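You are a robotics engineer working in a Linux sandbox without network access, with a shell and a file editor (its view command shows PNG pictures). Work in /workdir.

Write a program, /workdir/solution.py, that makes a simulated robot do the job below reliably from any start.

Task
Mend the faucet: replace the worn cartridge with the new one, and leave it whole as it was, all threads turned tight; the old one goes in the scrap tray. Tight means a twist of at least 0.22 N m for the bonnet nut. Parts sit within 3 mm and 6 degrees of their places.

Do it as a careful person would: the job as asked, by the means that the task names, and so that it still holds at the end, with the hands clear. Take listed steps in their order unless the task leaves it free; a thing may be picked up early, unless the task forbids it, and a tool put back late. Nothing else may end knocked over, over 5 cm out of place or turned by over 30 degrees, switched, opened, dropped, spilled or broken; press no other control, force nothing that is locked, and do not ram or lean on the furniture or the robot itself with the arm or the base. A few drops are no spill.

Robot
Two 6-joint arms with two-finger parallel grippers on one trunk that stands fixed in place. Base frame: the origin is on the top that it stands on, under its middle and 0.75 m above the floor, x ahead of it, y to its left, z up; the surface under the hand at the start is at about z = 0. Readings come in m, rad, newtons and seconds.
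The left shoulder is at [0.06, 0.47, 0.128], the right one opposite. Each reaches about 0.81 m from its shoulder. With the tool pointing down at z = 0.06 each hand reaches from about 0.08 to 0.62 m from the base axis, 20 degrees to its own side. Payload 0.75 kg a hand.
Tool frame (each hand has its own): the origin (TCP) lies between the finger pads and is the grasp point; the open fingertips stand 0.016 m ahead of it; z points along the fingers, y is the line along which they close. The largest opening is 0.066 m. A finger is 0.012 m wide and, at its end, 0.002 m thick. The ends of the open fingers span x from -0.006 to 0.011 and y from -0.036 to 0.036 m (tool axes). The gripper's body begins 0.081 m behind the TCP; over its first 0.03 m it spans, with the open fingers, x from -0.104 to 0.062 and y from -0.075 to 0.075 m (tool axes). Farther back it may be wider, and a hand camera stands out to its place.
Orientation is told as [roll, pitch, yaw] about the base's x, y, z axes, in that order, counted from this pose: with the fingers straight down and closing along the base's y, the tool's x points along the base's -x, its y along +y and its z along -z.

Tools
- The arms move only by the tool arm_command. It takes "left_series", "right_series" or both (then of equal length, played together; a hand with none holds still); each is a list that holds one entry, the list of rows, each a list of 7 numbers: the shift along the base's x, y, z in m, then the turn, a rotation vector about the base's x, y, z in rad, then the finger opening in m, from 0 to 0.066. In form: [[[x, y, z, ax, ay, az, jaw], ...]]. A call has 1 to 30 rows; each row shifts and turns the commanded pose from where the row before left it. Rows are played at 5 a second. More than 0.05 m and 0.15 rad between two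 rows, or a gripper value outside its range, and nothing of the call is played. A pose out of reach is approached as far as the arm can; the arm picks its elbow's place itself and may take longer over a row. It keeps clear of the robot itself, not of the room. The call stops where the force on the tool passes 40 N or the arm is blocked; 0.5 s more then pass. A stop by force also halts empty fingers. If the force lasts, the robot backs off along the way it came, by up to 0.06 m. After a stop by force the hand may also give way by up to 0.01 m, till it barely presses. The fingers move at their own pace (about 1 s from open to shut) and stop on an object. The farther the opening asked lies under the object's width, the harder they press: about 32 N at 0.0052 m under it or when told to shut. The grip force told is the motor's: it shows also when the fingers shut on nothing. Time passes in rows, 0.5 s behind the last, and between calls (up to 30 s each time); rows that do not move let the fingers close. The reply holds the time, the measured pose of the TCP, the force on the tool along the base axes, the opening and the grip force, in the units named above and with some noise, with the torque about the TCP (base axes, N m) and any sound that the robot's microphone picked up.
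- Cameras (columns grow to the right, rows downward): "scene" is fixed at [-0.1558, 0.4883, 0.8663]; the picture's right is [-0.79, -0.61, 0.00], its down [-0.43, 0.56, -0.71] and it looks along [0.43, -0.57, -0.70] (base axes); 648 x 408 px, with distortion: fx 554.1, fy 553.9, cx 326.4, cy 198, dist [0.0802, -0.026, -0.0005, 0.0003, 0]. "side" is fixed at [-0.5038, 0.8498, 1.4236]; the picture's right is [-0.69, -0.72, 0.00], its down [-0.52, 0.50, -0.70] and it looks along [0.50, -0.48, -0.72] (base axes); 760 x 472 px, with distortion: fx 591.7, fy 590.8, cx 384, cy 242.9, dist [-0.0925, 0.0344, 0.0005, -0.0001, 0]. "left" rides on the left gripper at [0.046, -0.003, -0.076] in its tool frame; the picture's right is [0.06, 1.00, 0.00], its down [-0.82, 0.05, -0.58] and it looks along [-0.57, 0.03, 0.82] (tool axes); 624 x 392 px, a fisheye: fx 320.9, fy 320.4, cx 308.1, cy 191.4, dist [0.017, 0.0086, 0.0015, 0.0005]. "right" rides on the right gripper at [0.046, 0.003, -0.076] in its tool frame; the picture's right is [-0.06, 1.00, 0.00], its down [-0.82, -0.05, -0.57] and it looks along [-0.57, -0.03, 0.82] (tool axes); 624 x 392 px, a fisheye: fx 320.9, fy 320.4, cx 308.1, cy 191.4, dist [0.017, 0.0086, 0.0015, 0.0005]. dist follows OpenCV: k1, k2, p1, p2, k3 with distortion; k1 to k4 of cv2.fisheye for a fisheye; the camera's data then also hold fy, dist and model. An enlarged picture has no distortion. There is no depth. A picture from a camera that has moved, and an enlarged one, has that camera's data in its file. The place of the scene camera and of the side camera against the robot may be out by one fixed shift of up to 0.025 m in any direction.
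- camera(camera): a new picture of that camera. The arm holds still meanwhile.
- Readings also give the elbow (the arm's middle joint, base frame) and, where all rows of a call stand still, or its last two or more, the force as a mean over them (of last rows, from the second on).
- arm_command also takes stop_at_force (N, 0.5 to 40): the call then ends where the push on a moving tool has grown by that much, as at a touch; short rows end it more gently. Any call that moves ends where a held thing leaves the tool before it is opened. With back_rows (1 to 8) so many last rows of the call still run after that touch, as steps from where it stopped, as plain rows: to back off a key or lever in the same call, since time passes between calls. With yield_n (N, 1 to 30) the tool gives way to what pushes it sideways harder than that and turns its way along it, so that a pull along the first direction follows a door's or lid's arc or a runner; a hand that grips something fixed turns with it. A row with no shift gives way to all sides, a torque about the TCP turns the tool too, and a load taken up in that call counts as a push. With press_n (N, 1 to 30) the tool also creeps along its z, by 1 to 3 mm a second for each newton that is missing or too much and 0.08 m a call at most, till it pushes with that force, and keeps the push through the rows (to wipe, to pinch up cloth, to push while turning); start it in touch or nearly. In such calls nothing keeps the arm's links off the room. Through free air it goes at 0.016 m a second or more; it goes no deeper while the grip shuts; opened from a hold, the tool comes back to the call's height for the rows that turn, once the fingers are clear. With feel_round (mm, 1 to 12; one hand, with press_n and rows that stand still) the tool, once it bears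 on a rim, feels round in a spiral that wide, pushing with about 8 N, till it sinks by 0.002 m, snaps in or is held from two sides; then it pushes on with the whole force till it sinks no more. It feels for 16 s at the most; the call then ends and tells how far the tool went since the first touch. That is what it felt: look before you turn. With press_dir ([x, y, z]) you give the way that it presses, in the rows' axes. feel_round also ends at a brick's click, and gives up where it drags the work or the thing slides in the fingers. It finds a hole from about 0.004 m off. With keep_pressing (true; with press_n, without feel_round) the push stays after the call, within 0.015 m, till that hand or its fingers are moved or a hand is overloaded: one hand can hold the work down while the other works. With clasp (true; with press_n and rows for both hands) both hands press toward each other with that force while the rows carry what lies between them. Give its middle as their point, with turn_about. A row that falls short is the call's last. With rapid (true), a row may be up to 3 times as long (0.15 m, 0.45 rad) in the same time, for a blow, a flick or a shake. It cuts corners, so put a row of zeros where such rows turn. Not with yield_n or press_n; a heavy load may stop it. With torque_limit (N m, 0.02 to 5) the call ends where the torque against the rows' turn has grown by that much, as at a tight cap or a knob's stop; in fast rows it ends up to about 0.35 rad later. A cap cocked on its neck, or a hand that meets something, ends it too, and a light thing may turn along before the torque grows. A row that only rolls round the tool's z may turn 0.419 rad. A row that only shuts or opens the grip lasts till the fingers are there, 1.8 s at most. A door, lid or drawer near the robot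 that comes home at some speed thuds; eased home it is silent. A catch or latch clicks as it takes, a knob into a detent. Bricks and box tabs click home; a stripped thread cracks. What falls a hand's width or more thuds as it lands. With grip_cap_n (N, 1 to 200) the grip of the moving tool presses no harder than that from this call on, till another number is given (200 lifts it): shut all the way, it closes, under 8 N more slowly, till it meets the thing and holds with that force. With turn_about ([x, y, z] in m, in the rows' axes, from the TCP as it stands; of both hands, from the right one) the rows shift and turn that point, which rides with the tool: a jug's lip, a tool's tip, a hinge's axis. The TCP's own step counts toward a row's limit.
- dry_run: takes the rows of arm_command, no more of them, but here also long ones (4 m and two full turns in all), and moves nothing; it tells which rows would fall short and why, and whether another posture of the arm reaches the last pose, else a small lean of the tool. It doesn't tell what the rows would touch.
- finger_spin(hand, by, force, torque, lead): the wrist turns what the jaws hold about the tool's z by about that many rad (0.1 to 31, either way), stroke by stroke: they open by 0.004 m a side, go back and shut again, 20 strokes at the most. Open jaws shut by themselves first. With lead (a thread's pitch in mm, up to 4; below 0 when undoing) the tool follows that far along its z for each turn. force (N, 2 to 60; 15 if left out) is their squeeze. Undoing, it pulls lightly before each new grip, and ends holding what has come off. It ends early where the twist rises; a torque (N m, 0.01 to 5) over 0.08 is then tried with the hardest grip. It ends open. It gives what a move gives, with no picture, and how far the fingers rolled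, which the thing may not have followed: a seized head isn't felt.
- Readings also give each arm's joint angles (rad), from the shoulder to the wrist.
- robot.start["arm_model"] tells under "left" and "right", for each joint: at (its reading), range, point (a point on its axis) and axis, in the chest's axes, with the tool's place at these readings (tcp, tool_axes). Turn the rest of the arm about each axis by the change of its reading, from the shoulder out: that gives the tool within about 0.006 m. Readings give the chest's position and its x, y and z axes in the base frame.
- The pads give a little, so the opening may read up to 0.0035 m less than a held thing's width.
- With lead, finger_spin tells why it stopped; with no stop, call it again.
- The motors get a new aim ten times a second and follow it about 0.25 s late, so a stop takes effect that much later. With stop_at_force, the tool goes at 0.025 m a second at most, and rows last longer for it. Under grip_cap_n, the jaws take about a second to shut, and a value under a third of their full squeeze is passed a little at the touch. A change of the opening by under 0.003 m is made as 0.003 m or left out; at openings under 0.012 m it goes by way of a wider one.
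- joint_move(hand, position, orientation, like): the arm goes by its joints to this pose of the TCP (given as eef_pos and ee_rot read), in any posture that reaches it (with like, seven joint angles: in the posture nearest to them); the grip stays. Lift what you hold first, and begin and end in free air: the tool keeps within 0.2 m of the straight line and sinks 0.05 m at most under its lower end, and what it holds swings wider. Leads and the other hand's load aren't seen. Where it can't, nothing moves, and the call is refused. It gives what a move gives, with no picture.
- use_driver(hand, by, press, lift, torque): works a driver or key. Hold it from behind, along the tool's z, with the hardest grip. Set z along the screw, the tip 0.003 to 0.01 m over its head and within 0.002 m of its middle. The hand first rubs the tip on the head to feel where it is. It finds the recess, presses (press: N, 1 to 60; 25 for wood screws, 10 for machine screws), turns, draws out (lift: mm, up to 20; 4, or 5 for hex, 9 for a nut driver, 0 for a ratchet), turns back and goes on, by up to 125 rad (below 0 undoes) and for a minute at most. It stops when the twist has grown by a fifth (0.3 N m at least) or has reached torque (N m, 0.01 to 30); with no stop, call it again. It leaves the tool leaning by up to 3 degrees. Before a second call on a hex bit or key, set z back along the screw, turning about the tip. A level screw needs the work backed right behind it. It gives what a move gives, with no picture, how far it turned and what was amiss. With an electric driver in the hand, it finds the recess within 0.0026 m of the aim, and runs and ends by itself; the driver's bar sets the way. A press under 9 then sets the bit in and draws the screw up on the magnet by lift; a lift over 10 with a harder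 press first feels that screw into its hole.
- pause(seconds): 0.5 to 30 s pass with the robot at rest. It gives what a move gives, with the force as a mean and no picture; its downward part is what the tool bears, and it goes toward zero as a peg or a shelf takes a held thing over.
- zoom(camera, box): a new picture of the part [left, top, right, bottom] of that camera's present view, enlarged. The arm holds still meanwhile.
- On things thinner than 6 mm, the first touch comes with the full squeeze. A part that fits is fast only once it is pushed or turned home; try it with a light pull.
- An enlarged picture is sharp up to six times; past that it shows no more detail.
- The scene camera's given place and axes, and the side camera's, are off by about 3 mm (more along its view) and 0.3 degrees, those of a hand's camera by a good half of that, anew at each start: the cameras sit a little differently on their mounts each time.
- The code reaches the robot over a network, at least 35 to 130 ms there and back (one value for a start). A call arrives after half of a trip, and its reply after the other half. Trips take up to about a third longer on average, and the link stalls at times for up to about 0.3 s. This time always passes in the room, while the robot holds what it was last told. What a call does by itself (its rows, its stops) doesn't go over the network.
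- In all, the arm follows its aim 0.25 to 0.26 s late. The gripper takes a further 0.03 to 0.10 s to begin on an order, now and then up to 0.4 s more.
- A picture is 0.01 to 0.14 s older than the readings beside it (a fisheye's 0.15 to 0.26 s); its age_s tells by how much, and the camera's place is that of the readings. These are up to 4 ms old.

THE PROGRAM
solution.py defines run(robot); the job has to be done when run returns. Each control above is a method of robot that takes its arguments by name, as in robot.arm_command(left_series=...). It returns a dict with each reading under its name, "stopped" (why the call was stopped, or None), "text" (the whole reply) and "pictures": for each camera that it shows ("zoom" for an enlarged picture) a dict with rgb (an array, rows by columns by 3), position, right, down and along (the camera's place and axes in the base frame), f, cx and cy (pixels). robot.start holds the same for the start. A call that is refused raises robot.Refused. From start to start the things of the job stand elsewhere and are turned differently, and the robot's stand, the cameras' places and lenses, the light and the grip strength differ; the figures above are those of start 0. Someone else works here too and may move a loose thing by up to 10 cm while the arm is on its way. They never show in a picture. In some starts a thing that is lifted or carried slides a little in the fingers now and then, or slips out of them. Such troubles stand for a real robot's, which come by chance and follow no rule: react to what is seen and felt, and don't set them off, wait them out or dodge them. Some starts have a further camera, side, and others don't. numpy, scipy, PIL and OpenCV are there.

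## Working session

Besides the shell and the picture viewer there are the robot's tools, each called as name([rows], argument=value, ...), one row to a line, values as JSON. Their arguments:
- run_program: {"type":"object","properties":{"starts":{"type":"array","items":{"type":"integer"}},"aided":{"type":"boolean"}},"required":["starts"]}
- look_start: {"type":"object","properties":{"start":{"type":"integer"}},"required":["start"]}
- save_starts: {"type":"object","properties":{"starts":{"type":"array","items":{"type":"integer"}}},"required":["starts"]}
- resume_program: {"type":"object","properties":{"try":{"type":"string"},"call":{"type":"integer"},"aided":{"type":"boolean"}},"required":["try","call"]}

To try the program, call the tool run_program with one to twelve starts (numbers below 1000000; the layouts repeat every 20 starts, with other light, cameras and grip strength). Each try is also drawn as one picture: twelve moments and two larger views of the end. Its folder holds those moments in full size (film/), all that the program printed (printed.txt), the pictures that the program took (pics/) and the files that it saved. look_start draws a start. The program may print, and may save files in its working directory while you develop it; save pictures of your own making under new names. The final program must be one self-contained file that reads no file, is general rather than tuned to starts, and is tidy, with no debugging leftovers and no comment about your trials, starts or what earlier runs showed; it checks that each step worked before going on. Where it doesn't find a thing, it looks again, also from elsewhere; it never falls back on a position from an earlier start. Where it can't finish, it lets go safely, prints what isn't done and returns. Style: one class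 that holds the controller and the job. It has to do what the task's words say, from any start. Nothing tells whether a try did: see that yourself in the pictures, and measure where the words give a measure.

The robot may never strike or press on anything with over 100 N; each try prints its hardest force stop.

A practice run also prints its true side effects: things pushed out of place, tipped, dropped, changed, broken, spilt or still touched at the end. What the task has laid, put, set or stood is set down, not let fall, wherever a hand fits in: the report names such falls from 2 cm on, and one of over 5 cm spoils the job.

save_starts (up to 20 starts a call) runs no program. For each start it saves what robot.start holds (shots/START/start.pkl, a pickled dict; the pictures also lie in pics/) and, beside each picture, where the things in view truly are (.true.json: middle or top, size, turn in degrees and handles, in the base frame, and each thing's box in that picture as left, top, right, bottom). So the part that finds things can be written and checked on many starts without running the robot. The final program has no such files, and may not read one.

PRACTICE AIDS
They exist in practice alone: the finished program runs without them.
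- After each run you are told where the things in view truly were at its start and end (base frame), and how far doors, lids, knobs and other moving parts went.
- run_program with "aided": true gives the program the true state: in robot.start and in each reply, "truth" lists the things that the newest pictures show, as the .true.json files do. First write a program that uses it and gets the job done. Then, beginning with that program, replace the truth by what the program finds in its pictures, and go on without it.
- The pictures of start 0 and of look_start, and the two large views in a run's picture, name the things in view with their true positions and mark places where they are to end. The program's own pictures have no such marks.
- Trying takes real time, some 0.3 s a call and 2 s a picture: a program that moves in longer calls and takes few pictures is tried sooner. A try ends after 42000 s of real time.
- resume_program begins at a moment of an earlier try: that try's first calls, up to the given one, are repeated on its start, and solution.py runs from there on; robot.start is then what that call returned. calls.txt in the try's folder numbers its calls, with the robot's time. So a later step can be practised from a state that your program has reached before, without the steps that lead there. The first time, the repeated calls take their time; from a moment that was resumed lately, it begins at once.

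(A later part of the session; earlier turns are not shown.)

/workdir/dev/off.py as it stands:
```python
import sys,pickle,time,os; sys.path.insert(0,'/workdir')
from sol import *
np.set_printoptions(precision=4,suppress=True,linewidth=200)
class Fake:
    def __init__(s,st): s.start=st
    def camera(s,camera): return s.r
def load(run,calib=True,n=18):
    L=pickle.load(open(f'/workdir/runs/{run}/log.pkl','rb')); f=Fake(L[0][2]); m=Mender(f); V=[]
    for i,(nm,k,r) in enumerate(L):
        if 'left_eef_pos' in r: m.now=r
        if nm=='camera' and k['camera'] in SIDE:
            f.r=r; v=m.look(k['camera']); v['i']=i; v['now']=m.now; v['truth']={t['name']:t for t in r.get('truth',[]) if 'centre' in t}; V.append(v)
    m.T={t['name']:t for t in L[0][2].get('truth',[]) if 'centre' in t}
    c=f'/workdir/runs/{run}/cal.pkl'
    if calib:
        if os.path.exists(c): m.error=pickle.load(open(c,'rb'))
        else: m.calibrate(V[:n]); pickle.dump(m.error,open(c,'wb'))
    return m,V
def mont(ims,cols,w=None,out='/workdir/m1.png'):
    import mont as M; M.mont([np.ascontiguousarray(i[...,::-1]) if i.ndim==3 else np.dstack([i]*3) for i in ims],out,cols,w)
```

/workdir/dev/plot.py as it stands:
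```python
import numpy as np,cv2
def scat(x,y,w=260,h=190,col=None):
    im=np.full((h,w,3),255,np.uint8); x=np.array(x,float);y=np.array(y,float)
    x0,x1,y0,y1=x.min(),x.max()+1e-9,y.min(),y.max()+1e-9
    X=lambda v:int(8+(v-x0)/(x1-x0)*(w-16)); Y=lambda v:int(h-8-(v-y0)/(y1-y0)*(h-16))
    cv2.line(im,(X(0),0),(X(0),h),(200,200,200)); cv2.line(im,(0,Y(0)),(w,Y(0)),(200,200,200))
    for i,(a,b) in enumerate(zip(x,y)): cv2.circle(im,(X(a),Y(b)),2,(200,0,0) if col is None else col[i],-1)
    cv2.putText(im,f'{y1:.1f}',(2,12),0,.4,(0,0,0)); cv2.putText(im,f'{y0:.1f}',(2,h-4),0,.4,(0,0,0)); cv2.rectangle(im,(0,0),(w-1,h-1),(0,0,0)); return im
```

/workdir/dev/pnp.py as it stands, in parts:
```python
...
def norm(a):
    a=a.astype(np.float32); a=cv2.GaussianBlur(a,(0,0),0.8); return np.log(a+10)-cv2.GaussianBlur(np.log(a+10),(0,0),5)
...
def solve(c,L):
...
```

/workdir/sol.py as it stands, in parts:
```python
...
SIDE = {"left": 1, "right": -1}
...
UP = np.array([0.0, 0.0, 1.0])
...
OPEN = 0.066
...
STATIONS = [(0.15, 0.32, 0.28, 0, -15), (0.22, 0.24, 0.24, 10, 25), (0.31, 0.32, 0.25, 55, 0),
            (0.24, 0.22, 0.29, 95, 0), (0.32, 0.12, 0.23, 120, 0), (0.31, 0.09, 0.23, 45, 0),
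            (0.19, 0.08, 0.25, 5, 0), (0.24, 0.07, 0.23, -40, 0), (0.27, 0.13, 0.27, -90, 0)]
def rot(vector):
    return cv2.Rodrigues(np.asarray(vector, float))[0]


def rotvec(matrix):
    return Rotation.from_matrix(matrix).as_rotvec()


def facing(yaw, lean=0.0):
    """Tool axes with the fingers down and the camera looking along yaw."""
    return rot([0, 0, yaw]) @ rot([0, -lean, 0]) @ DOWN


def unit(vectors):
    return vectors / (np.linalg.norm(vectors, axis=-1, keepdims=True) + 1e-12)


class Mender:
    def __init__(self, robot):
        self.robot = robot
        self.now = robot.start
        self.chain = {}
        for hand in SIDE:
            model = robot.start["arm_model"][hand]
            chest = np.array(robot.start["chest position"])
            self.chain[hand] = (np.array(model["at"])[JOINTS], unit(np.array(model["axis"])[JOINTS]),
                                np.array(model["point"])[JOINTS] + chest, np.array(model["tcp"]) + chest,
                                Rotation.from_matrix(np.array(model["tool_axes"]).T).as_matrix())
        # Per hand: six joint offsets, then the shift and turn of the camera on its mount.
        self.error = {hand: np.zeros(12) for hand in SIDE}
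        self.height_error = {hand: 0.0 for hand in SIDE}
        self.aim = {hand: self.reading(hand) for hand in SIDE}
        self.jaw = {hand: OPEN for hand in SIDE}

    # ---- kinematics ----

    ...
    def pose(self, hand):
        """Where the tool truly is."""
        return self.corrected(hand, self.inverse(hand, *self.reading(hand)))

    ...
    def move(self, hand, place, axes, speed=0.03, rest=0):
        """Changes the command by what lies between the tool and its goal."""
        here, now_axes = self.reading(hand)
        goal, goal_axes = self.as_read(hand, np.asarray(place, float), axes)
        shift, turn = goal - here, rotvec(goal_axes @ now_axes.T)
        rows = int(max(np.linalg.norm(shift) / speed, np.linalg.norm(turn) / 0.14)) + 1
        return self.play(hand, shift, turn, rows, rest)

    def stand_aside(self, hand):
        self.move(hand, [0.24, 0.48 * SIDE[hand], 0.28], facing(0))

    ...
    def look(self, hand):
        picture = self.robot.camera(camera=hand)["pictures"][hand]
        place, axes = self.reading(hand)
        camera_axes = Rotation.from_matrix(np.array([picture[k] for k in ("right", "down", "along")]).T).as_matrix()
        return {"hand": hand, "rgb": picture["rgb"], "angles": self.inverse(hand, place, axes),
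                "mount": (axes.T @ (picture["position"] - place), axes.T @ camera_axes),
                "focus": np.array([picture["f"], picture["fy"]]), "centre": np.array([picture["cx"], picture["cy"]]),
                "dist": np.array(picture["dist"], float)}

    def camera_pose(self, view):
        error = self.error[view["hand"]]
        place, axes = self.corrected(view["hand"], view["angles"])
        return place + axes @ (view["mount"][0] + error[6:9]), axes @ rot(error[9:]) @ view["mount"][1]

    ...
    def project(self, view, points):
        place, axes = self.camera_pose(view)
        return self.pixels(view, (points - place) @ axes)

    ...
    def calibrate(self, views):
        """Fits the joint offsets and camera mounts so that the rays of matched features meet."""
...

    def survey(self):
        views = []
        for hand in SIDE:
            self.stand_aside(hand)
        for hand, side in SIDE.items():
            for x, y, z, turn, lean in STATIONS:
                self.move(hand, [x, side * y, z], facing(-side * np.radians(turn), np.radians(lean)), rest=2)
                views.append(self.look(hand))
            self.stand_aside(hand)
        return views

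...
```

View /workdir/m1.png

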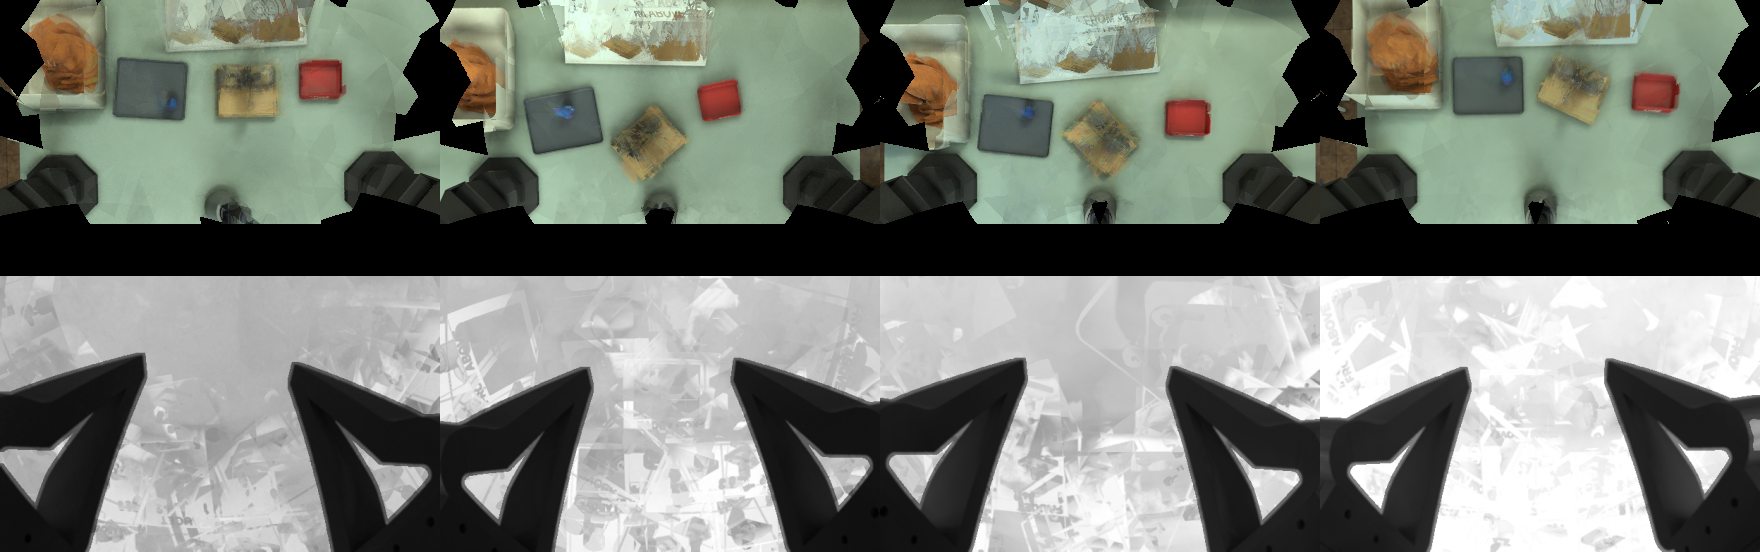

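```bash
cd /workdir; python - <<'E'
s=open('sol.py').read()
s=s.replace('''    def survey(self):
''','''    # ---- shape matching ----

    @staticmethod
    def edge_map(view, blur):
        """Thin edges as vectors at twice their angle, spread by blur pixels."""
        if "edges" not in view:
            smooth = cv2.GaussianBlur(np.log(view["rgb"].astype(np.float32) + 25), (0, 0), 0.9)
            gx, gy = (cv2.Sobel(smooth, -1, *way, scale=0.125) for way in ((1, 0), (0, 1)))
            size = np.sqrt((gx * gx + gy * gy).sum(2)) + 1e-6
            gain = (size / cv2.dilate(size, np.ones((3, 3)))) ** 2 / (size * (size + 0.04))
            view["edges"] = {0: np.dstack([(gx * gx - gy * gy).sum(2) * gain, 2 * (gx * gy).sum(2) * gain])}
        if blur not in view["edges"]:
            view["edges"][blur] = cv2.GaussianBlur(view["edges"][0], (0, 0), blur) * np.hypot(1, blur)
        return view["edges"][blur]

    @staticmethod
    def sample(image, pixels):
        pixels = pixels.astype(np.float32)
        return cv2.remap(image, pixels[..., 0], pixels[..., 1], cv2.INTER_LINEAR)

    @staticmethod
    def outline(shape, eye):
        """Points and directions of the edges that an eye, given in the shape's own axes, can see."""
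        points, ways = [], []

        def line(start, end):
            start, end = np.array(start, float), np.array(end, float)
            count = int(np.linalg.norm(end - start) / 0.004) + 2
            points.append(start + np.outer((np.arange(count) + 0.5) / count, end - start))
            ways.append(np.tile(unit(end - start), (count, 1)))

        for radius, z, *middle in shape.get("rings", []):
            angle = np.linspace(0, 2 * np.pi, int(16 + radius * 1600), endpoint=False)
            points.append(np.c_[np.c_[np.cos(angle), np.sin(angle)] * radius + (middle or 0), angle * 0 + z])
            ways.append(np.c_[-np.sin(angle), np.cos(angle), angle * 0])
        bearing, distance = np.arctan2(eye[1], eye[0]), np.hypot(*eye[:2])
        for radius, low, high in shape.get("solids", []):
            for sign in (1, -1) if distance > 1.15 * radius else ():
                angle = bearing + sign * np.arccos(radius / distance)
                line(*([radius * np.cos(angle), radius * np.sin(angle), z] for z in (low, high)))
        for start, end, *outward in shape.get("lines", []):
            if not outward or (eye - start) @ outward[0] > 0.01:
                line(start, end)
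        points, ways = np.concatenate(points), np.concatenate(ways)
        seen, ray = np.ones(len(points), bool), eye - points
        for radius, low, high in shape.get("solids", []) + shape.get("screens", []):
            enter, leave = np.maximum((low - points[:, 2]) / ray[:, 2], 0), (high - 3e-4 - points[:, 2]) / ray[:, 2]
            nearest = -(points[:, :2] * ray[:, :2]).sum(1) / ((ray[:, :2] ** 2).sum(1) + 1e-12)
            closest = points[:, :2] + ray[:, :2] * np.clip(nearest, enter, leave)[:, None]
            seen &= (leave <= enter) | (np.linalg.norm(closest, axis=1) > radius - 3e-4)
        return points[seen], ways[seen]

    def sight(self, shape, view, place, axes, eye=None):
        """Edge points of a shape at this pose, as offsets from its place, with their normals in the picture."""
        eye, eye_axes = eye or self.camera_pose(view)
        points, ways = self.outline(shape, axes.T @ (eye - place))
        points, ways = points @ axes.T, ways @ axes.T
        pixels = self.pixels(view, (place + points - eye) @ eye_axes)
        along = unit(self.pixels(view, (place + points + 1e-4 * ways - eye) @ eye_axes) - pixels)
        inside = self.sample(view["clear"], pixels[None])[0] > 0.99
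        return points[inside], pixels[inside], along[inside, ::-1] * [1, -1]

    def strength(self, view, pixels, normals, blur):
        edges = self.sample(self.edge_map(view, blur), pixels)
        return edges[..., 0] * (normals[:, 0] ** 2 - normals[:, 1] ** 2) + edges[..., 1] * 2 * normals.prod(1)

    def scan(self, shape, views, place, axes, shifts, blur):
        """Mean edge strength of the shape at each of these shifts from a pose."""
        total, count = np.zeros(len(shifts)), 30
        for view in views:
            eye, eye_axes = self.camera_pose(view)
            points, _, normals = self.sight(shape, view, place, axes, (eye, eye_axes))
            if len(points):
                pixels = self.pixels(view, ((place + points - eye) @ eye_axes) + (shifts @ eye_axes)[:, None])
                total += self.strength(view, pixels, normals, blur).sum(1)
                count += len(points)
        return total / count

    def refine(self, shape, views, place, axes, free):
        """Pulls the shape's edges onto those in the pictures; free gives the play of the three shifts and turns."""
        offsets, gone = np.arange(-5, 5.1, 0.5), np.zeros(6)
        prior = np.diag((np.array(free) + 1e-7) ** -2)
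        eyes = [self.camera_pose(view) for view in views]
        for width in (3, 2, 1.5, 1.2, 1, 1):
            matrix, vector = prior.copy(), -prior @ gone
            for view, eye in zip(views, eyes):
                points, pixels, normals = self.sight(shape, view, place, axes, eye)
                if not len(points):
                    continue
                profile = self.strength(view, pixels + offsets[:, None, None] * normals, normals, 0).clip(0) ** 3
                profile *= np.exp(-0.5 * (offsets / width) ** 2)[:, None]
                weight = profile.sum(0) / (profile.sum(0) + 0.4) / width ** 2
                miss = offsets @ profile / (profile.sum(0) + 1e-9)
                steps = np.concatenate([np.eye(3)[:, None] + 0 * points, np.cross(np.eye(3)[:, None], points)])
                moved = self.pixels(view, (place + points + 1e-5 * steps - eye[0]) @ eye[1])
                slope = ((moved - pixels) * normals).sum(2) / 1e-5
                matrix += 0.2 * slope * weight @ slope.T
                vector += 0.3 * slope @ (weight * miss)
            step = np.linalg.solve(matrix, vector)
            place, axes, gone = place + step[:3], rot(step[3:]) @ axes, gone + step
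        return place, axes, self.scan(shape, views, place, axes, np.zeros((1, 3)), 0.7)[0]

    def survey(self):
''')
s=s.replace('''"dist": np.array(picture["dist"], float)}''','''"dist": np.array(picture["dist"], float), "clear": np.ones(picture["rgb"].shape[:2], np.float32)}''')
open('sol.py','w').write(s)
E
cd dev; cat >> off.py <<'E'
def fingers(V):
    for h in SIDE:
        W=[v for v in V[:18] if v['hand']==h]; g=np.array([cv2.blur(v['rgb'].max(2),(3,3)) for v in W]); top=np.sort(g,0)[-2]
        clear=cv2.erode((top>.6*np.median(g[:,:100])).astype(np.float32),np.ones((9,9)))
        for v in V:
            if v['hand']==h and v['now'][h+'_opening']>.06: v['clear']=clear
def draw(m,shape,v,p,R,k=2,pad=15,im=None):
    pts,uv,n=m.sight(shape,v,p,R); im=cv2.resize(v['rgb'],None,fx=k,fy=k,interpolation=cv2.INTER_CUBIC)
    for u in uv: cv2.circle(im,tuple(int(x) for x in ((u+.5)*k-.5)*16),16,(0,255,0),-1,cv2.LINE_AA,4)
    if not len(uv): return im[:50,:50]
    a=((uv.min(0)-pad)*k).clip(0).astype(int); b=((uv.max(0)+pad)*k).astype(int); return im[a[1]:b[1],a[0]:b[0]]
def sq(im,n=300):
    k=n/max(im.shape[:2]); im=cv2.resize(im,None,fx=k,fy=k,interpolation=cv2.INTER_AREA if k<1 else cv2.INTER_CUBIC); o=np.zeros((n,n,3),np.uint8); o[:im.shape[0],:im.shape[1]]=im[:n,:n]; return o
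def grid(r,st,dims=(0,1)):
    a=np.arange(-r,r+1e-9,st); g=np.zeros((len(a)**len(dims),3)); g[:,list(dims)]=np.array(list(itertools.product(a,repeat=len(dims)))); return g
E
cat > t3.py <<'E'
from off import *
from plot import *
def box(x0,x1,y,z):
    c=[(x0,-y),(x1,-y),(x1,y),(x0,y)]; N=[(0,-1,0),(1,0,0),(0,1,0),(-1,0,0)]
    return [((*a,z),(*b,z)) for a,b in zip(c,c[1:]+c)]+[((*a,0),(*b,0),n) for a,b,n in zip(c,c[1:]+c,N)]
B={'lines':box(-.1,.045,.09,.02),'screens':[(.028,.02,.16)]}
I=[];acc={}
for s in (0,3,16,9):
    m,V=load(f'015_start{s}'); fingers(V); t=m.T['trim dome']; p=np.array([*t['centre'][:2],0]); R=rot([0,0,np.radians(m.T['spare faucet']['yaw']+90)])
    for h in ('left','right',None):
        W=[v for v in V if h in(None,v['hand'])]
        g=grid(.012,.002,(0,1,2)); q=p+g[m.scan(B,W,p,R,g,2).argmax()]
        q,Q,sc=m.refine(B,W,q,R,[.01]*3+[.02,.02,.05]); print(s,h,((q-p)*1000).round(1),np.degrees(rotvec(Q@R.T)).round(2),round(sc,2))
    for i,l in enumerate(B['lines'][:4]):
        n=np.array(B['lines'][4+i][2],float); o=np.arange(-.008,.0081,.0005); zz=np.arange(.034,-.008,-.0005)
        sh=(o[None,:,None]*n+(zz-.02)[:,None,None]*UP).reshape(-1,3)@Q.T
        acc[i]=acc.get(i,0)+m.scan({'lines':[l],'screens':B['screens']},V,q,Q,sh,0).reshape(len(zz),-1)
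    W=sorted(V,key=lambda v:-len(m.sight(B,v,q,Q)[0])/np.linalg.norm(m.camera_pose(v)[0]-q)); I.append(sq(draw(m,B,W[0],q,Q),400))
for i in acc:
    a=acc[i]; j,k=np.unravel_index(a.argmax(),a.shape); print(i,o[k],zz[j]); I.append(sq(np.dstack([(a/a.max()*255).clip(0).astype(np.uint8)]*3),250))
mont(I,4)
E
python t3.py
```

```text
0 left [2.1 0.9 5.6] [ 0.25 -0.59  1.23] 0.51
0 right [1.  1.7 7.7] [-0.01 -0.    0.82] 0.55
0 None [1.2 1.7 7.4] [ 0.11 -0.21  0.88] 0.53
3 left [-9.9  0.2  2.7] [ 0.57 -0.51  0.68] 0.48
3 right [-9.5  1.1  3.1] [-0.04 -0.34 -0.09] 0.52
3 None [-9.8  0.7  3.6] [ 0.2  -0.27  0.29] 0.5
16 left [-1.5  1.3  3.2] [0.62 0.42 0.65] 0.51
16 right [-1.   1.9  4. ] [0.24 0.02 0.33] 0.5
16 None [-1.3  1.7  4.1] [0.37 0.28 0.55] 0.51
9 left [2.  4.3 3. ] [0.24 0.14 1.1 ] 0.54
9 right [2.1 4.9 4.1] [ 0.04 -0.05  1.1 ] 0.53
9 None [2.1 4.9 3.9] [ 0.15 -0.02  1.17] 0.54
0 -0.0004999999999999935 0.02049999999999999
1 -0.0004999999999999935 0.02099999999999999
2 -0.0004999999999999935 0.02049999999999999
3 6.938893903907228e-18 0.01999999999999999
```

View /workdir/m1.png

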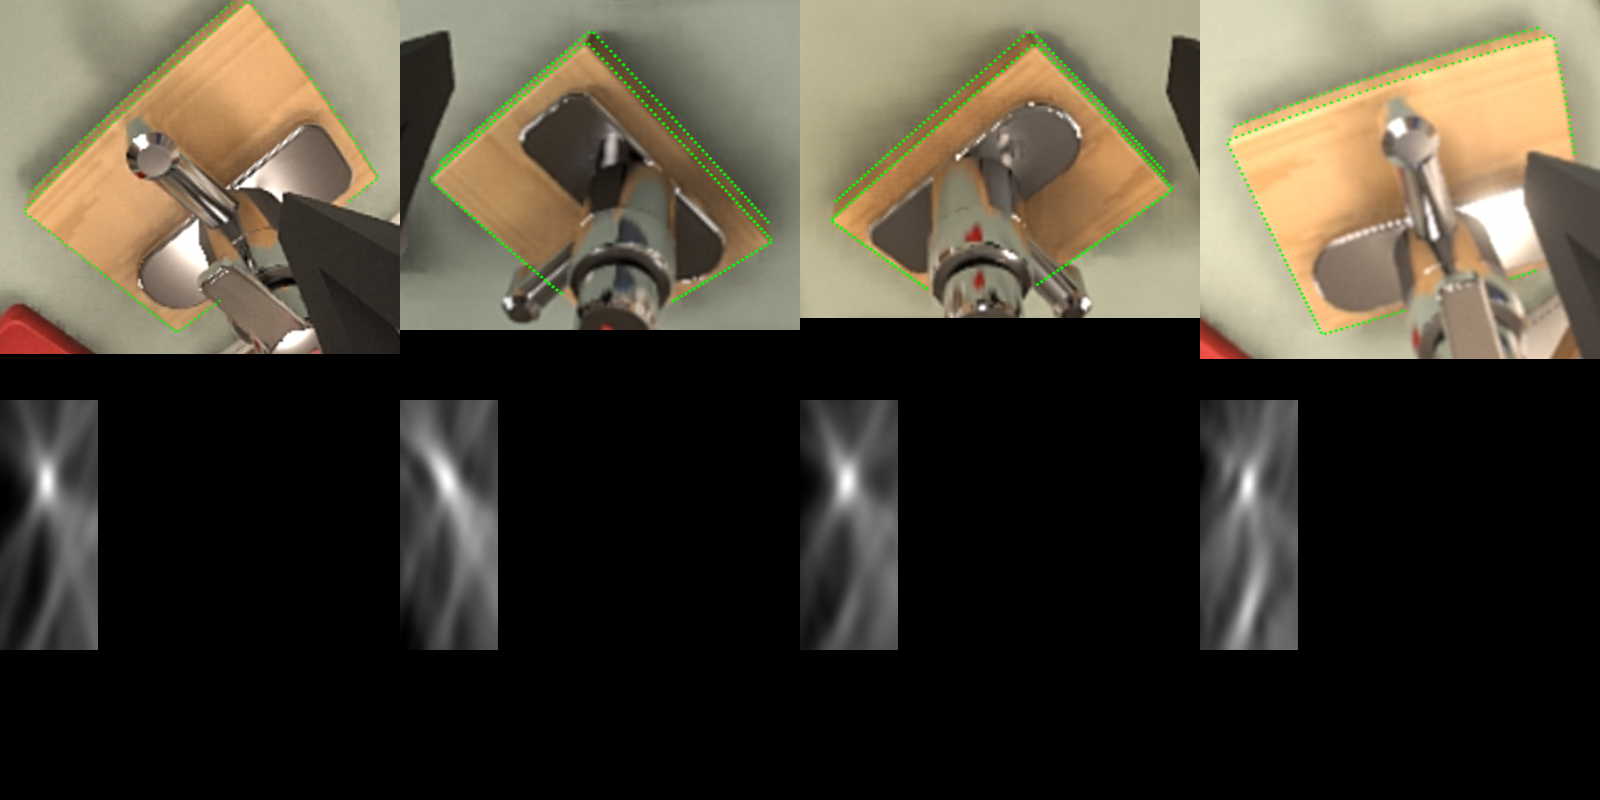

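```bash
cd /workdir; python - <<'E'
s=open('sol.py').read()
s=s.replace('''

class Mender:
''','''

def lattice(reach, step, dimensions=2):
    """Shifts on a square grid about zero."""
    line = np.arange(-round(reach / step), round(reach / step) + 1) * step
    return np.pad(list(itertools.product(line, repeat=dimensions)), ((0, 0), (0, 3 - dimensions)))


def box_lines(back, front, side, height):
    """The upper edges of a box, and the lower ones with the way that their faces look."""
    corners = [(back, -side), (front, -side), (front, side), (back, side)]
    pairs = list(zip(corners, corners[1:] + corners, [(0, -1, 0), (1, 0, 0), (0, 1, 0), (-1, 0, 0)]))
    return [((*a, height), (*b, height)) for a, b, _ in pairs] + [((*a, 0), (*b, 0), way) for a, b, way in pairs]


def heading(axes):
    return np.arctan2(-axes[0, 1], axes[1, 1])


BOARD = {"lines": box_lines(-0.100, 0.0448, 0.0897, 0.02), "screens": [(0.028, 0.02, 0.14)],
         "colour": "wood", "patch": (-0.045, 0.02, 0.07), "turns": 72}
TRAY = {"lines": box_lines(-0.05, 0.05, 0.06, 0.025), "colour": "red", "patch": (0, 0.015, 0.052), "turns": 36}
CELL = 0.004
TABLE = np.dstack(np.meshgrid(np.arange(0, 0.62, CELL), np.arange(-0.62, 0.62, CELL), [0.0], indexing="ij")).astype(float)


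class Mender:
''')
i=s.index('    def survey(self):')
s=s[:i]+'''    def colour(self, view, name):
        """Where the picture has this colour, judged against the colour of the table."""
        tone = np.log(cv2.blur(view["rgb"], (3, 3)) + 8.0) - np.log(self.table_tone[view["hand"]] + 8.0)
        red, yellow, light = tone[..., 0] - tone[..., 1], tone[..., 1] - tone[..., 2], tone[..., 1]
        table = (abs(red) < 0.06) & (abs(yellow) < 0.09) & (light > -0.55) & (light < 0.3)
        return {"table": table, "other": ~table,
                "wood": (red > 0.08) & (red < 0.55) & (yellow > 0.08) & (yellow < 0.7),
                "red": (red > 0.5) & (yellow < 0.3), "blue": red + yellow < -0.55,
                "brass": (yellow > 0.45) & (red < 0.55)}[name].astype(np.float32)

    def plan_view(self, views, name, height):
        """Per table cell, the share of pictures with this colour at that height, and whether any shows the cell."""
        votes, shown = np.zeros((2, *TABLE.shape[:2]))
        for view in views:
            pixels = self.project(view, TABLE + height * UP)
            steep = unit(self.camera_pose(view)[0] - TABLE)[..., 2]
            weight = (self.sample(view["clear"], pixels) > 0.99) * (steep > 0.45) * steep ** 2
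            votes += weight * self.sample(self.colour(view, name), pixels)
            shown += weight
        return votes / (shown + 1e-6), shown > 0

    def match(self, shape, views, place, yaws, reach):
        """The best fit of an upright shape within reach of a place: place, yaw and edge strength."""
        near = np.median([np.linalg.norm(self.camera_pose(view)[0] - place) for view in views])
        shifts = lattice(reach, max(near / 110, reach / 9))
        scores = np.array([self.scan(shape, views, place, rot(yaw * UP), shifts, 2) for yaw in yaws])
        fits = []
        for best in np.argsort(-scores.ravel())[:3]:
            turn, shift = np.unravel_index(best, scores.shape)
            free = [0.004, 0.004, shape.get("sink", 0.001), 0, 0, 0.1 * ("turns" in shape)]
            fits.append(self.refine(shape, views, place + shifts[shift], rot(yaws[turn] * UP), free))
        place, axes, score = max(fits, key=lambda fit: fit[2])
        return place, heading(axes), score

    def search(self, shape, views, floor=0.0):
        """The best fit of an upright shape among the patches of its colour anywhere on the table."""
        ahead, height, radius = shape["patch"]
        share = self.plan_view(views, shape["colour"], floor + height)[0].astype(np.float32)
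        rank = cv2.GaussianBlur(share, (0, 0), 0.6 * radius / CELL) - 0.8 * cv2.GaussianBlur(share, (0, 0), 1.2 * radius / CELL)
        peaks = np.argwhere((rank == cv2.dilate(rank, np.ones((11, 11)))) & (rank > 0.05))
        fits = [(None, 0.0, 0.0)]
        for cell in sorted(map(tuple, peaks), key=lambda cell: -rank[cell])[:4]:
            spot = TABLE[cell] + floor * UP
            best = sorted(views, key=lambda view: -len(self.sight(shape, view, spot, np.eye(3))[0])
                          / np.linalg.norm(self.camera_pose(view)[0] - spot))[:4]
            turns, shifts, tries = shape.get("turns", 1), lattice(0.024, 0.004), []
            for yaw in np.arange(turns) * np.radians(5):
                origin = spot - ahead * rot(yaw * UP)[:, 0]
                scores = self.scan(shape, best, origin, rot(yaw * UP), shifts, 3)
                tries.append((scores.max(), yaw, origin + shifts[scores.argmax()]))
            for _, yaw, origin in sorted(tries, key=lambda entry: -entry[0])[:4]:
                fits.append(self.match(shape, best, origin, [yaw], 0.006))
        return max(fits, key=lambda fit: fit[2])

    def study(self, views):
        """Learns the arms' errors, the fingers' place in the pictures and the table's colour."""
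        agreeing = self.calibrate(views)
        for hand in SIDE:
            own = [view for view in views if view["hand"] == hand]
            light = np.array([cv2.blur(view["rgb"].max(2), (3, 3)) for view in own])
            clear = np.sort(light, 0)[-2] > 0.6 * np.median(light[:, :100])
            self.clear[hand] = cv2.erode(clear.astype(np.float32), np.ones((7, 7)))
            self.table_tone[hand] = np.median([view["rgb"][:110] for view in own], (0, 1, 2))
            for view in own:
                view["clear"] = self.clear[hand]
        return agreeing

    def survey(self):
        views = []
        for hand in SIDE:
            self.stand_aside(hand)
        for hand, side in SIDE.items():
            for x, y, z, turn, lean in STATIONS:
                self.move(hand, [x, side * y, z], facing(-side * np.radians(turn), np.radians(lean)), rest=2)
                views.append(self.look(hand))
            self.stand_aside(hand)
        return views

    def work(self):
        self.survey()


def run(robot):
    Mender(robot).work()
'''
s=s.replace('''np.dstack(np.meshgrid(np.arange(0, 0.62, CELL), np.arange(-0.62, 0.62, CELL), [0.0], indexing="ij")).astype(float)''','''np.dstack(np.meshgrid(np.arange(0, 0.62, CELL), np.arange(-0.62, 0.62, CELL), [0.0], indexing="ij"))''')
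s=s.replace('''        self.jaw = {hand: OPEN for hand in SIDE}
''','''        self.jaw = {hand: OPEN for hand in SIDE}
        self.clear, self.table_tone = {}, {}
''')
s=s.replace('''"clear": np.ones(picture["rgb"].shape[:2], np.float32)}''','''
                "clear": self.clear.get(hand)}''').replace('''float), 
''','''float),
''')
open('sol.py','w').write(s)
E
cd dev; cat >> off.py <<'E'
def ready(run,cal=None):
    m,V=load(cal or run); e=m.error; m.calibrate=lambda v:0; m.study(V[:18])
    if cal: m2,V=load(run,False); m.T=m2.T
    for v in V: v['clear']=m.clear[v['hand']]
    return m,V
E
cat > t4.py <<'E'
from off import *
I=[]
for s in (0,3,16,9):
    m,V=ready(f'015_start{s}')
    for sh,n in ((BOARD,'trim dome'),(TRAY,'scrap tray')):
        t=time.time(); p,y,sc=m.search(sh,V,.004); print(s,n,(p*1000).round(1),m.T[n]['centre'],round(np.degrees(y),1),m.T[n]['yaw']+90,round(sc,2),round(time.time()-t,1))
    I+=[(np.dstack([m.plan_view(V,c,z)[0] for c,z in cs])[::-1,::-1]*255).astype(np.uint8) for cs in ((('table',0),)*3,(('red',.015),('wood',.02),('blue',.03)))]
mont(I,4,400)
E
python t4.py
```

```text
0 trim dome [369.5 -75.6   6.5] [0.368, -0.077, 0.105] 0.9 0.0 0.53 5.5
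0 scrap tray [ 371.5 -295.8   -0.7] [0.368, -0.296, 0.013] 0.4 0.0 0.49 0.9
3 trim dome [213.5  54.5   3.6] [0.223, 0.054, 0.105] 41.2 41.0 0.48 5.9
3 scrap tray [ 316.3 -176.6   -3.3] [0.324, -0.178, 0.013] 10.9 11.0 0.54 0.8
16 trim dome [215.9 -14.1   4.3] [0.226, -0.025, 0.105] -46.4 -47.0 0.32 5.7
16 scrap tray [ 265.2 -253.3   -1. ] [0.266, -0.256, 0.013] -2.2 -3.0 0.46 1.5
9 trim dome [ 373.7 -111.3    4.5] [0.372, -0.116, 0.105] -24.9 -26.0 0.52 5.2
9 scrap tray [ 334.3 -334.6   -3.3] [0.329, -0.339, 0.013] 174.9 -6.0 0.5 0.9
```

View /workdir/m1.png

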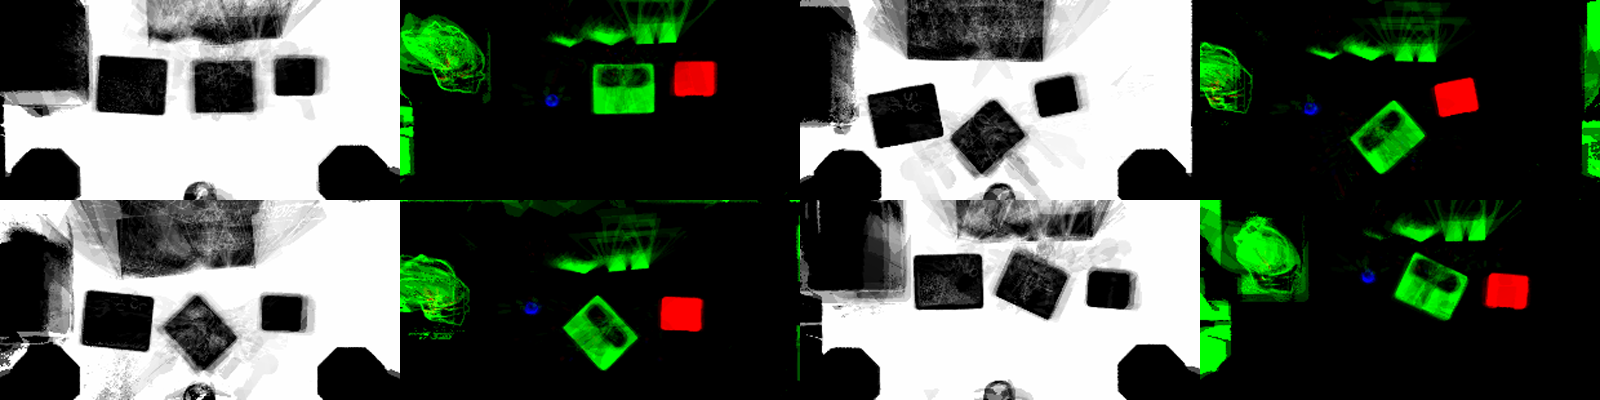

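```bash
cd /workdir/dev; cat >> off.py <<'E'
def ringmap(m,V,poses,rs,zs,solids=[],middle=[]):
    a=np.linspace(0,2*np.pi,90,endpoint=False); out=np.zeros((len(zs),len(rs)))
    for v,(p,R) in zip(V,poses):
        eye,E=m.camera_pose(v)
        for i,z in enumerate(zs):
            P=np.dstack([np.outer(rs,np.cos(a)),np.outer(rs,np.sin(a)),np.full((len(rs),90),z)])+np.r_[middle or [0,0],0]; T=np.c_[-np.sin(a),np.cos(a),0*a]
            u=m.pixels(v,(P@R.T+p-eye)@E); t=unit(m.pixels(v,((P+1e-4*T)@R.T+p-eye)@E)-u); e=m.sample(m.edge_map(v,0),u)*m.sample(v['clear'],u)[...,None]
            out[i]+=(e[...,0]*(t[...,1]**2-t[...,0]**2)-e[...,1]*2*t[...,0]*t[...,1]).mean(1)/len(V)
    return out
def peaks(a,rs,zs,n=8):
    a=a.astype(np.float32); pk=np.argwhere(a==cv2.dilate(a,np.ones((7,5)))); pk=sorted(map(tuple,pk),key=lambda c:-a[c])[:n]
    return ' '.join(f'({rs[j]*1000:.1f},{zs[i]*1000:.1f}):{a[i,j]:.2f}' for i,j in pk)
def heat(a,n=400): return sq(np.dstack([(a[::-1]/a.max()*255).clip(0).astype(np.uint8)]*3),n)
E
cat > t5.py <<'E'
from off import *
I=[]
for s in (0,3,16,9):
    m,V=ready(f'015_start{s}'); t=m.T['trim dome']; p=np.array([*t['centre'][:2],0.004]); y=np.radians(m.T['spare faucet']['yaw']+90)
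    p,y,sc=m.match(BOARD,V,p,[y],.012); R=rot(y*UP); p,R,sc=m.refine(BOARD,V,p,R,[.01,.01,.01,0,0,.1]); print(s,p,sc)
    W=[v for v in V if np.linalg.norm(m.camera_pose(v)[0]-p-.16*UP)<.26]
    rs=np.arange(.012,.034,.0005); zs=np.arange(.08,.175,.0005); a=ringmap(m,W,[(p,R)]*len(W),rs,zs); print(len(W),peaks(a,rs,zs,5))
    rs=np.arange(.0015,.005,.00025); zs=np.arange(.145,.175,.0005); a=sum(ringmap(m,W,[(p,R)]*len(W),rs,zs,middle=[0,k]) for k in(-.005,.005)); print('  dots',peaks(a,rs,zs,2))
    for z,sz in((.026,.11),(.162,.09)):
        g=np.arange(-sz,sz,sz/200); G=np.dstack([*np.meshgrid(-g-.025,-g,indexing='ij'),np.full((len(g),len(g)),z)])@R.T+p; S=[]
        for v in V:
            uv=m.project(v,G); im=m.sample(v['rgb'].astype(np.float32),uv); im[m.sample(v['clear'],uv)<.99]=np.nan; S.append(im)
        I.append(np.nan_to_num(np.nanmedian(S,0)).astype(np.uint8))
mont(I[:4],4,400)
E
python t5.py 2>/dev/null
```

```text
0 [ 0.3692 -0.0753  0.0072] 0.5258861229614554
6 (17.0,147.5):0.18 (26.0,114.0):0.11 (27.0,109.5):0.09 (24.5,107.0):0.09 (18.0,118.0):0.09
  dots (2.5,149.5):0.45 (3.0,157.5):0.05
3 [0.2132 0.0547 0.0034] 0.49848852463739224
10 (17.0,147.0):0.24 (26.0,114.0):0.14 (20.0,120.5):0.12 (17.5,117.0):0.11 (16.0,109.0):0.10
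  dots (2.8,149.0):0.60 (1.8,155.5):0.10
16 [ 0.2249 -0.0235  0.0043] 0.5120571291295781
10 (17.0,147.5):0.22 (19.5,119.5):0.16 (26.0,114.0):0.15 (19.0,113.0):0.11 (24.5,125.5):0.09
  dots (2.8,149.5):0.55 (2.5,153.5):0.14
9 [ 0.3741 -0.1112  0.0039] 0.5380934361635605
4 (17.5,147.5):0.31 (25.5,114.0):0.18 (20.0,143.5):0.18 (21.5,136.5):0.16 (20.0,127.0):0.15
  dots (2.5,149.5):0.65 (4.8,156.0):0.16
```

View /workdir/m1.png

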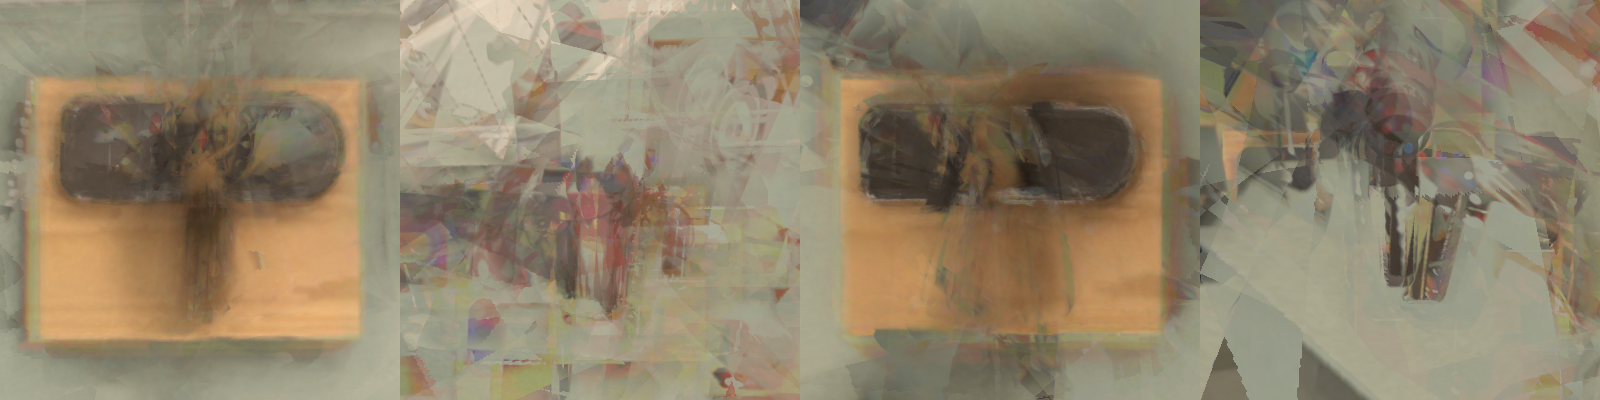

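```bash
cd /workdir/dev; cat > t6.py <<'E'
from off import *
I=[]
C={'rings':[(.0175,.044),(.0115,.058),(.004,.076)],'solids':[(.0175,0,.044),(.0115,.044,.058),(.0045,.058,.076)],'sink':.006}
for s in (0,3,16,9):
    m,V=ready(f'015_start{s}'); t=m.T['trim dome']; p=np.array([*t['centre'][:2],0.004]); y=np.radians(m.T['spare faucet']['yaw']+90)
    p,y,sc=m.match(BOARD,V,p,[y],.012); R=rot(y*UP); p,R,sc=m.refine(BOARD,V,p,R,[.01,.01,.01,0,0,.1]); print(s,p,sc)
    lo={'lines':[l for l in BOARD['lines'] if len(l)>2]}; zz=np.arange(-.012,.012,.001); sc=m.scan(lo,V,p,R,np.outer(zz,UP),0); print('  bottom',zz[sc.argmax()].round(4),sc.round(2))
    q=np.array(m.T['new cartridge']['centre'])+p-[*t['centre'][:2],0]; q[2]=p[2]
    W=[v for v in V if np.linalg.norm(m.camera_pose(v)[0]-q)<.36 and len(m.sight(C,v,q,np.eye(3))[0])>60]
    q,_,sc=m.match(C,W,q,[0],.012); print('  cart',q,sc,len(W)); I.append(sq(draw(m,C,min(W,key=lambda v:np.linalg.norm(m.camera_pose(v)[0]-q)),q,np.eye(3),k=5)))
    q[2]=p[2]; rs=np.arange(.003,.02,.0005); zs=np.arange(-.01,.09,.0005); a=ringmap(m,W,[(q,R)]*len(W),rs,zs); print('  ',peaks(a,rs,zs,7))
mont(I,4)
E
python t6.py 2>/dev/null
```

```text
0 [ 0.3692 -0.0753  0.0072] 0.5258861229614554
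```

View /workdir/m1.png

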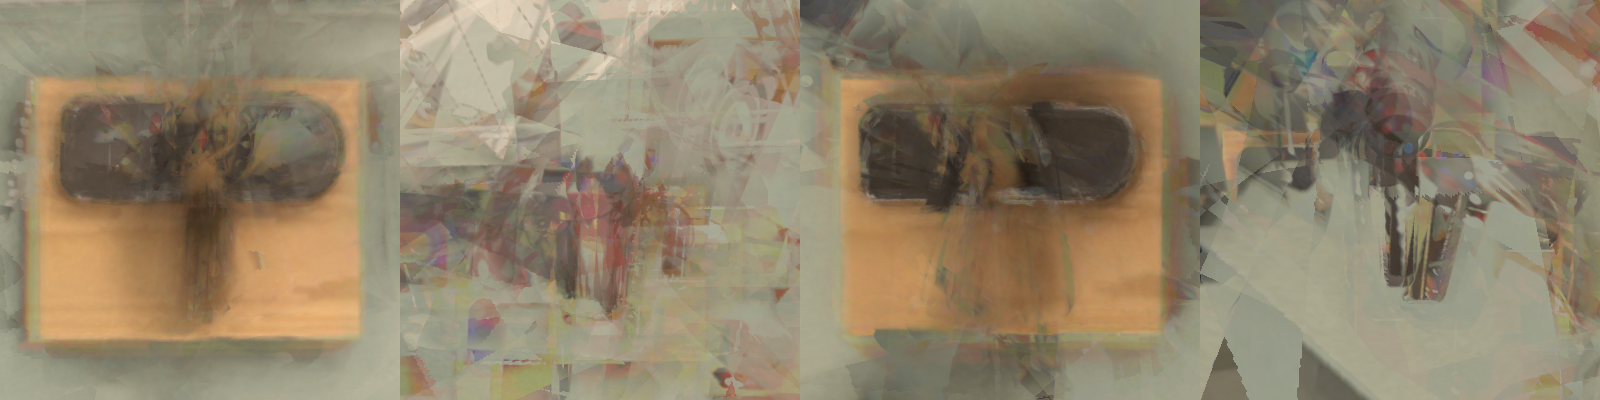

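```bash
cd /workdir; python - <<'E'
s=open('sol.py').read()
s=s.replace("        points, ways = [], []\n","        points, ways = [np.zeros((0, 3))], [np.zeros((0, 3))]\n")
s=s.replace('''        pixels = pixels.astype(np.float32)
''','''        if not pixels.size:
            return np.zeros(pixels.shape[:2] + image.shape[2:])
        pixels = pixels.astype(np.float32)
''')
open('sol.py','w').write(s)
E
cd dev; sed -i '2a import warnings; warnings.simplefilter("ignore"); os.path.exists("/workdir/m1.png") and os.remove("/workdir/m1.png")' off.py; python t6.py
```

```text
0 [ 0.3692 -0.0753  0.0072] 0.5258861229614554
  bottom -0.002 [0.32 0.32 0.32 0.32 0.32 0.33 0.35 0.39 0.44 0.48 0.49 0.47 0.42 0.37 0.31 0.26 0.23 0.21 0.19 0.18 0.18 0.17 0.16 0.16]
  cart [0.3056 0.1458 0.0051] 0.5013248586067028 6
   (12.0,57.0):0.52 (4.0,74.0):0.44 (17.5,40.5):0.39 (12.0,43.0):0.34 (4.0,59.0):0.33 (18.0,17.5):0.32 (16.5,50.0):0.28
3 [0.2132 0.0547 0.0034] 0.49848852463739224
  bottom -0.001 [0.2  0.2  0.21 0.21 0.23 0.26 0.31 0.36 0.42 0.48 0.51 0.51 0.48 0.43 0.37 0.31 0.26 0.22 0.19 0.17 0.15 0.15 0.14 0.15]
  cart [0.2809 0.277  0.003 ] 0.4557902004894488 2
   (12.0,58.0):0.52 (4.0,59.5):0.46 (12.5,46.5):0.41 (17.5,42.5):0.41 (3.0,76.5):0.37 (16.5,46.0):0.35 (4.0,72.5):0.29
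16 [ 0.2249 -0.0235  0.0043] 0.5120571291295781
  bottom -0.002 [0.19 0.19 0.21 0.22 0.24 0.27 0.31 0.36 0.42 0.46 0.49 0.49 0.46 0.41 0.35 0.29 0.24 0.21 0.18 0.16 0.16 0.15 0.16 0.16]
  cart [0.2827 0.2114 0.0035] 0.45116582036162234 3
   (4.0,59.0):0.40 (11.5,58.0):0.38 (3.5,75.5):0.33 (11.0,42.0):0.28 (17.5,42.0):0.27 (17.0,45.5):0.25 (15.0,51.0):0.24
9 [ 0.3741 -0.1112  0.0039] 0.5380934361635605
  bottom -0.001 [0.27 0.26 0.26 0.25 0.26 0.28 0.31 0.35 0.4  0.46 0.5  0.52 0.49 0.43 0.35 0.28 0.23 0.19 0.17 0.15 0.14 0.13 0.12 0.11]
  cart [0.3812 0.0977 0.0043] 0.46436393693234396 4
   (12.0,58.5):0.46 (4.0,60.5):0.38 (18.0,42.5):0.37 (12.0,45.0):0.34 (16.5,46.5):0.33 (4.5,74.0):0.31 (18.0,19.5):0.27
```

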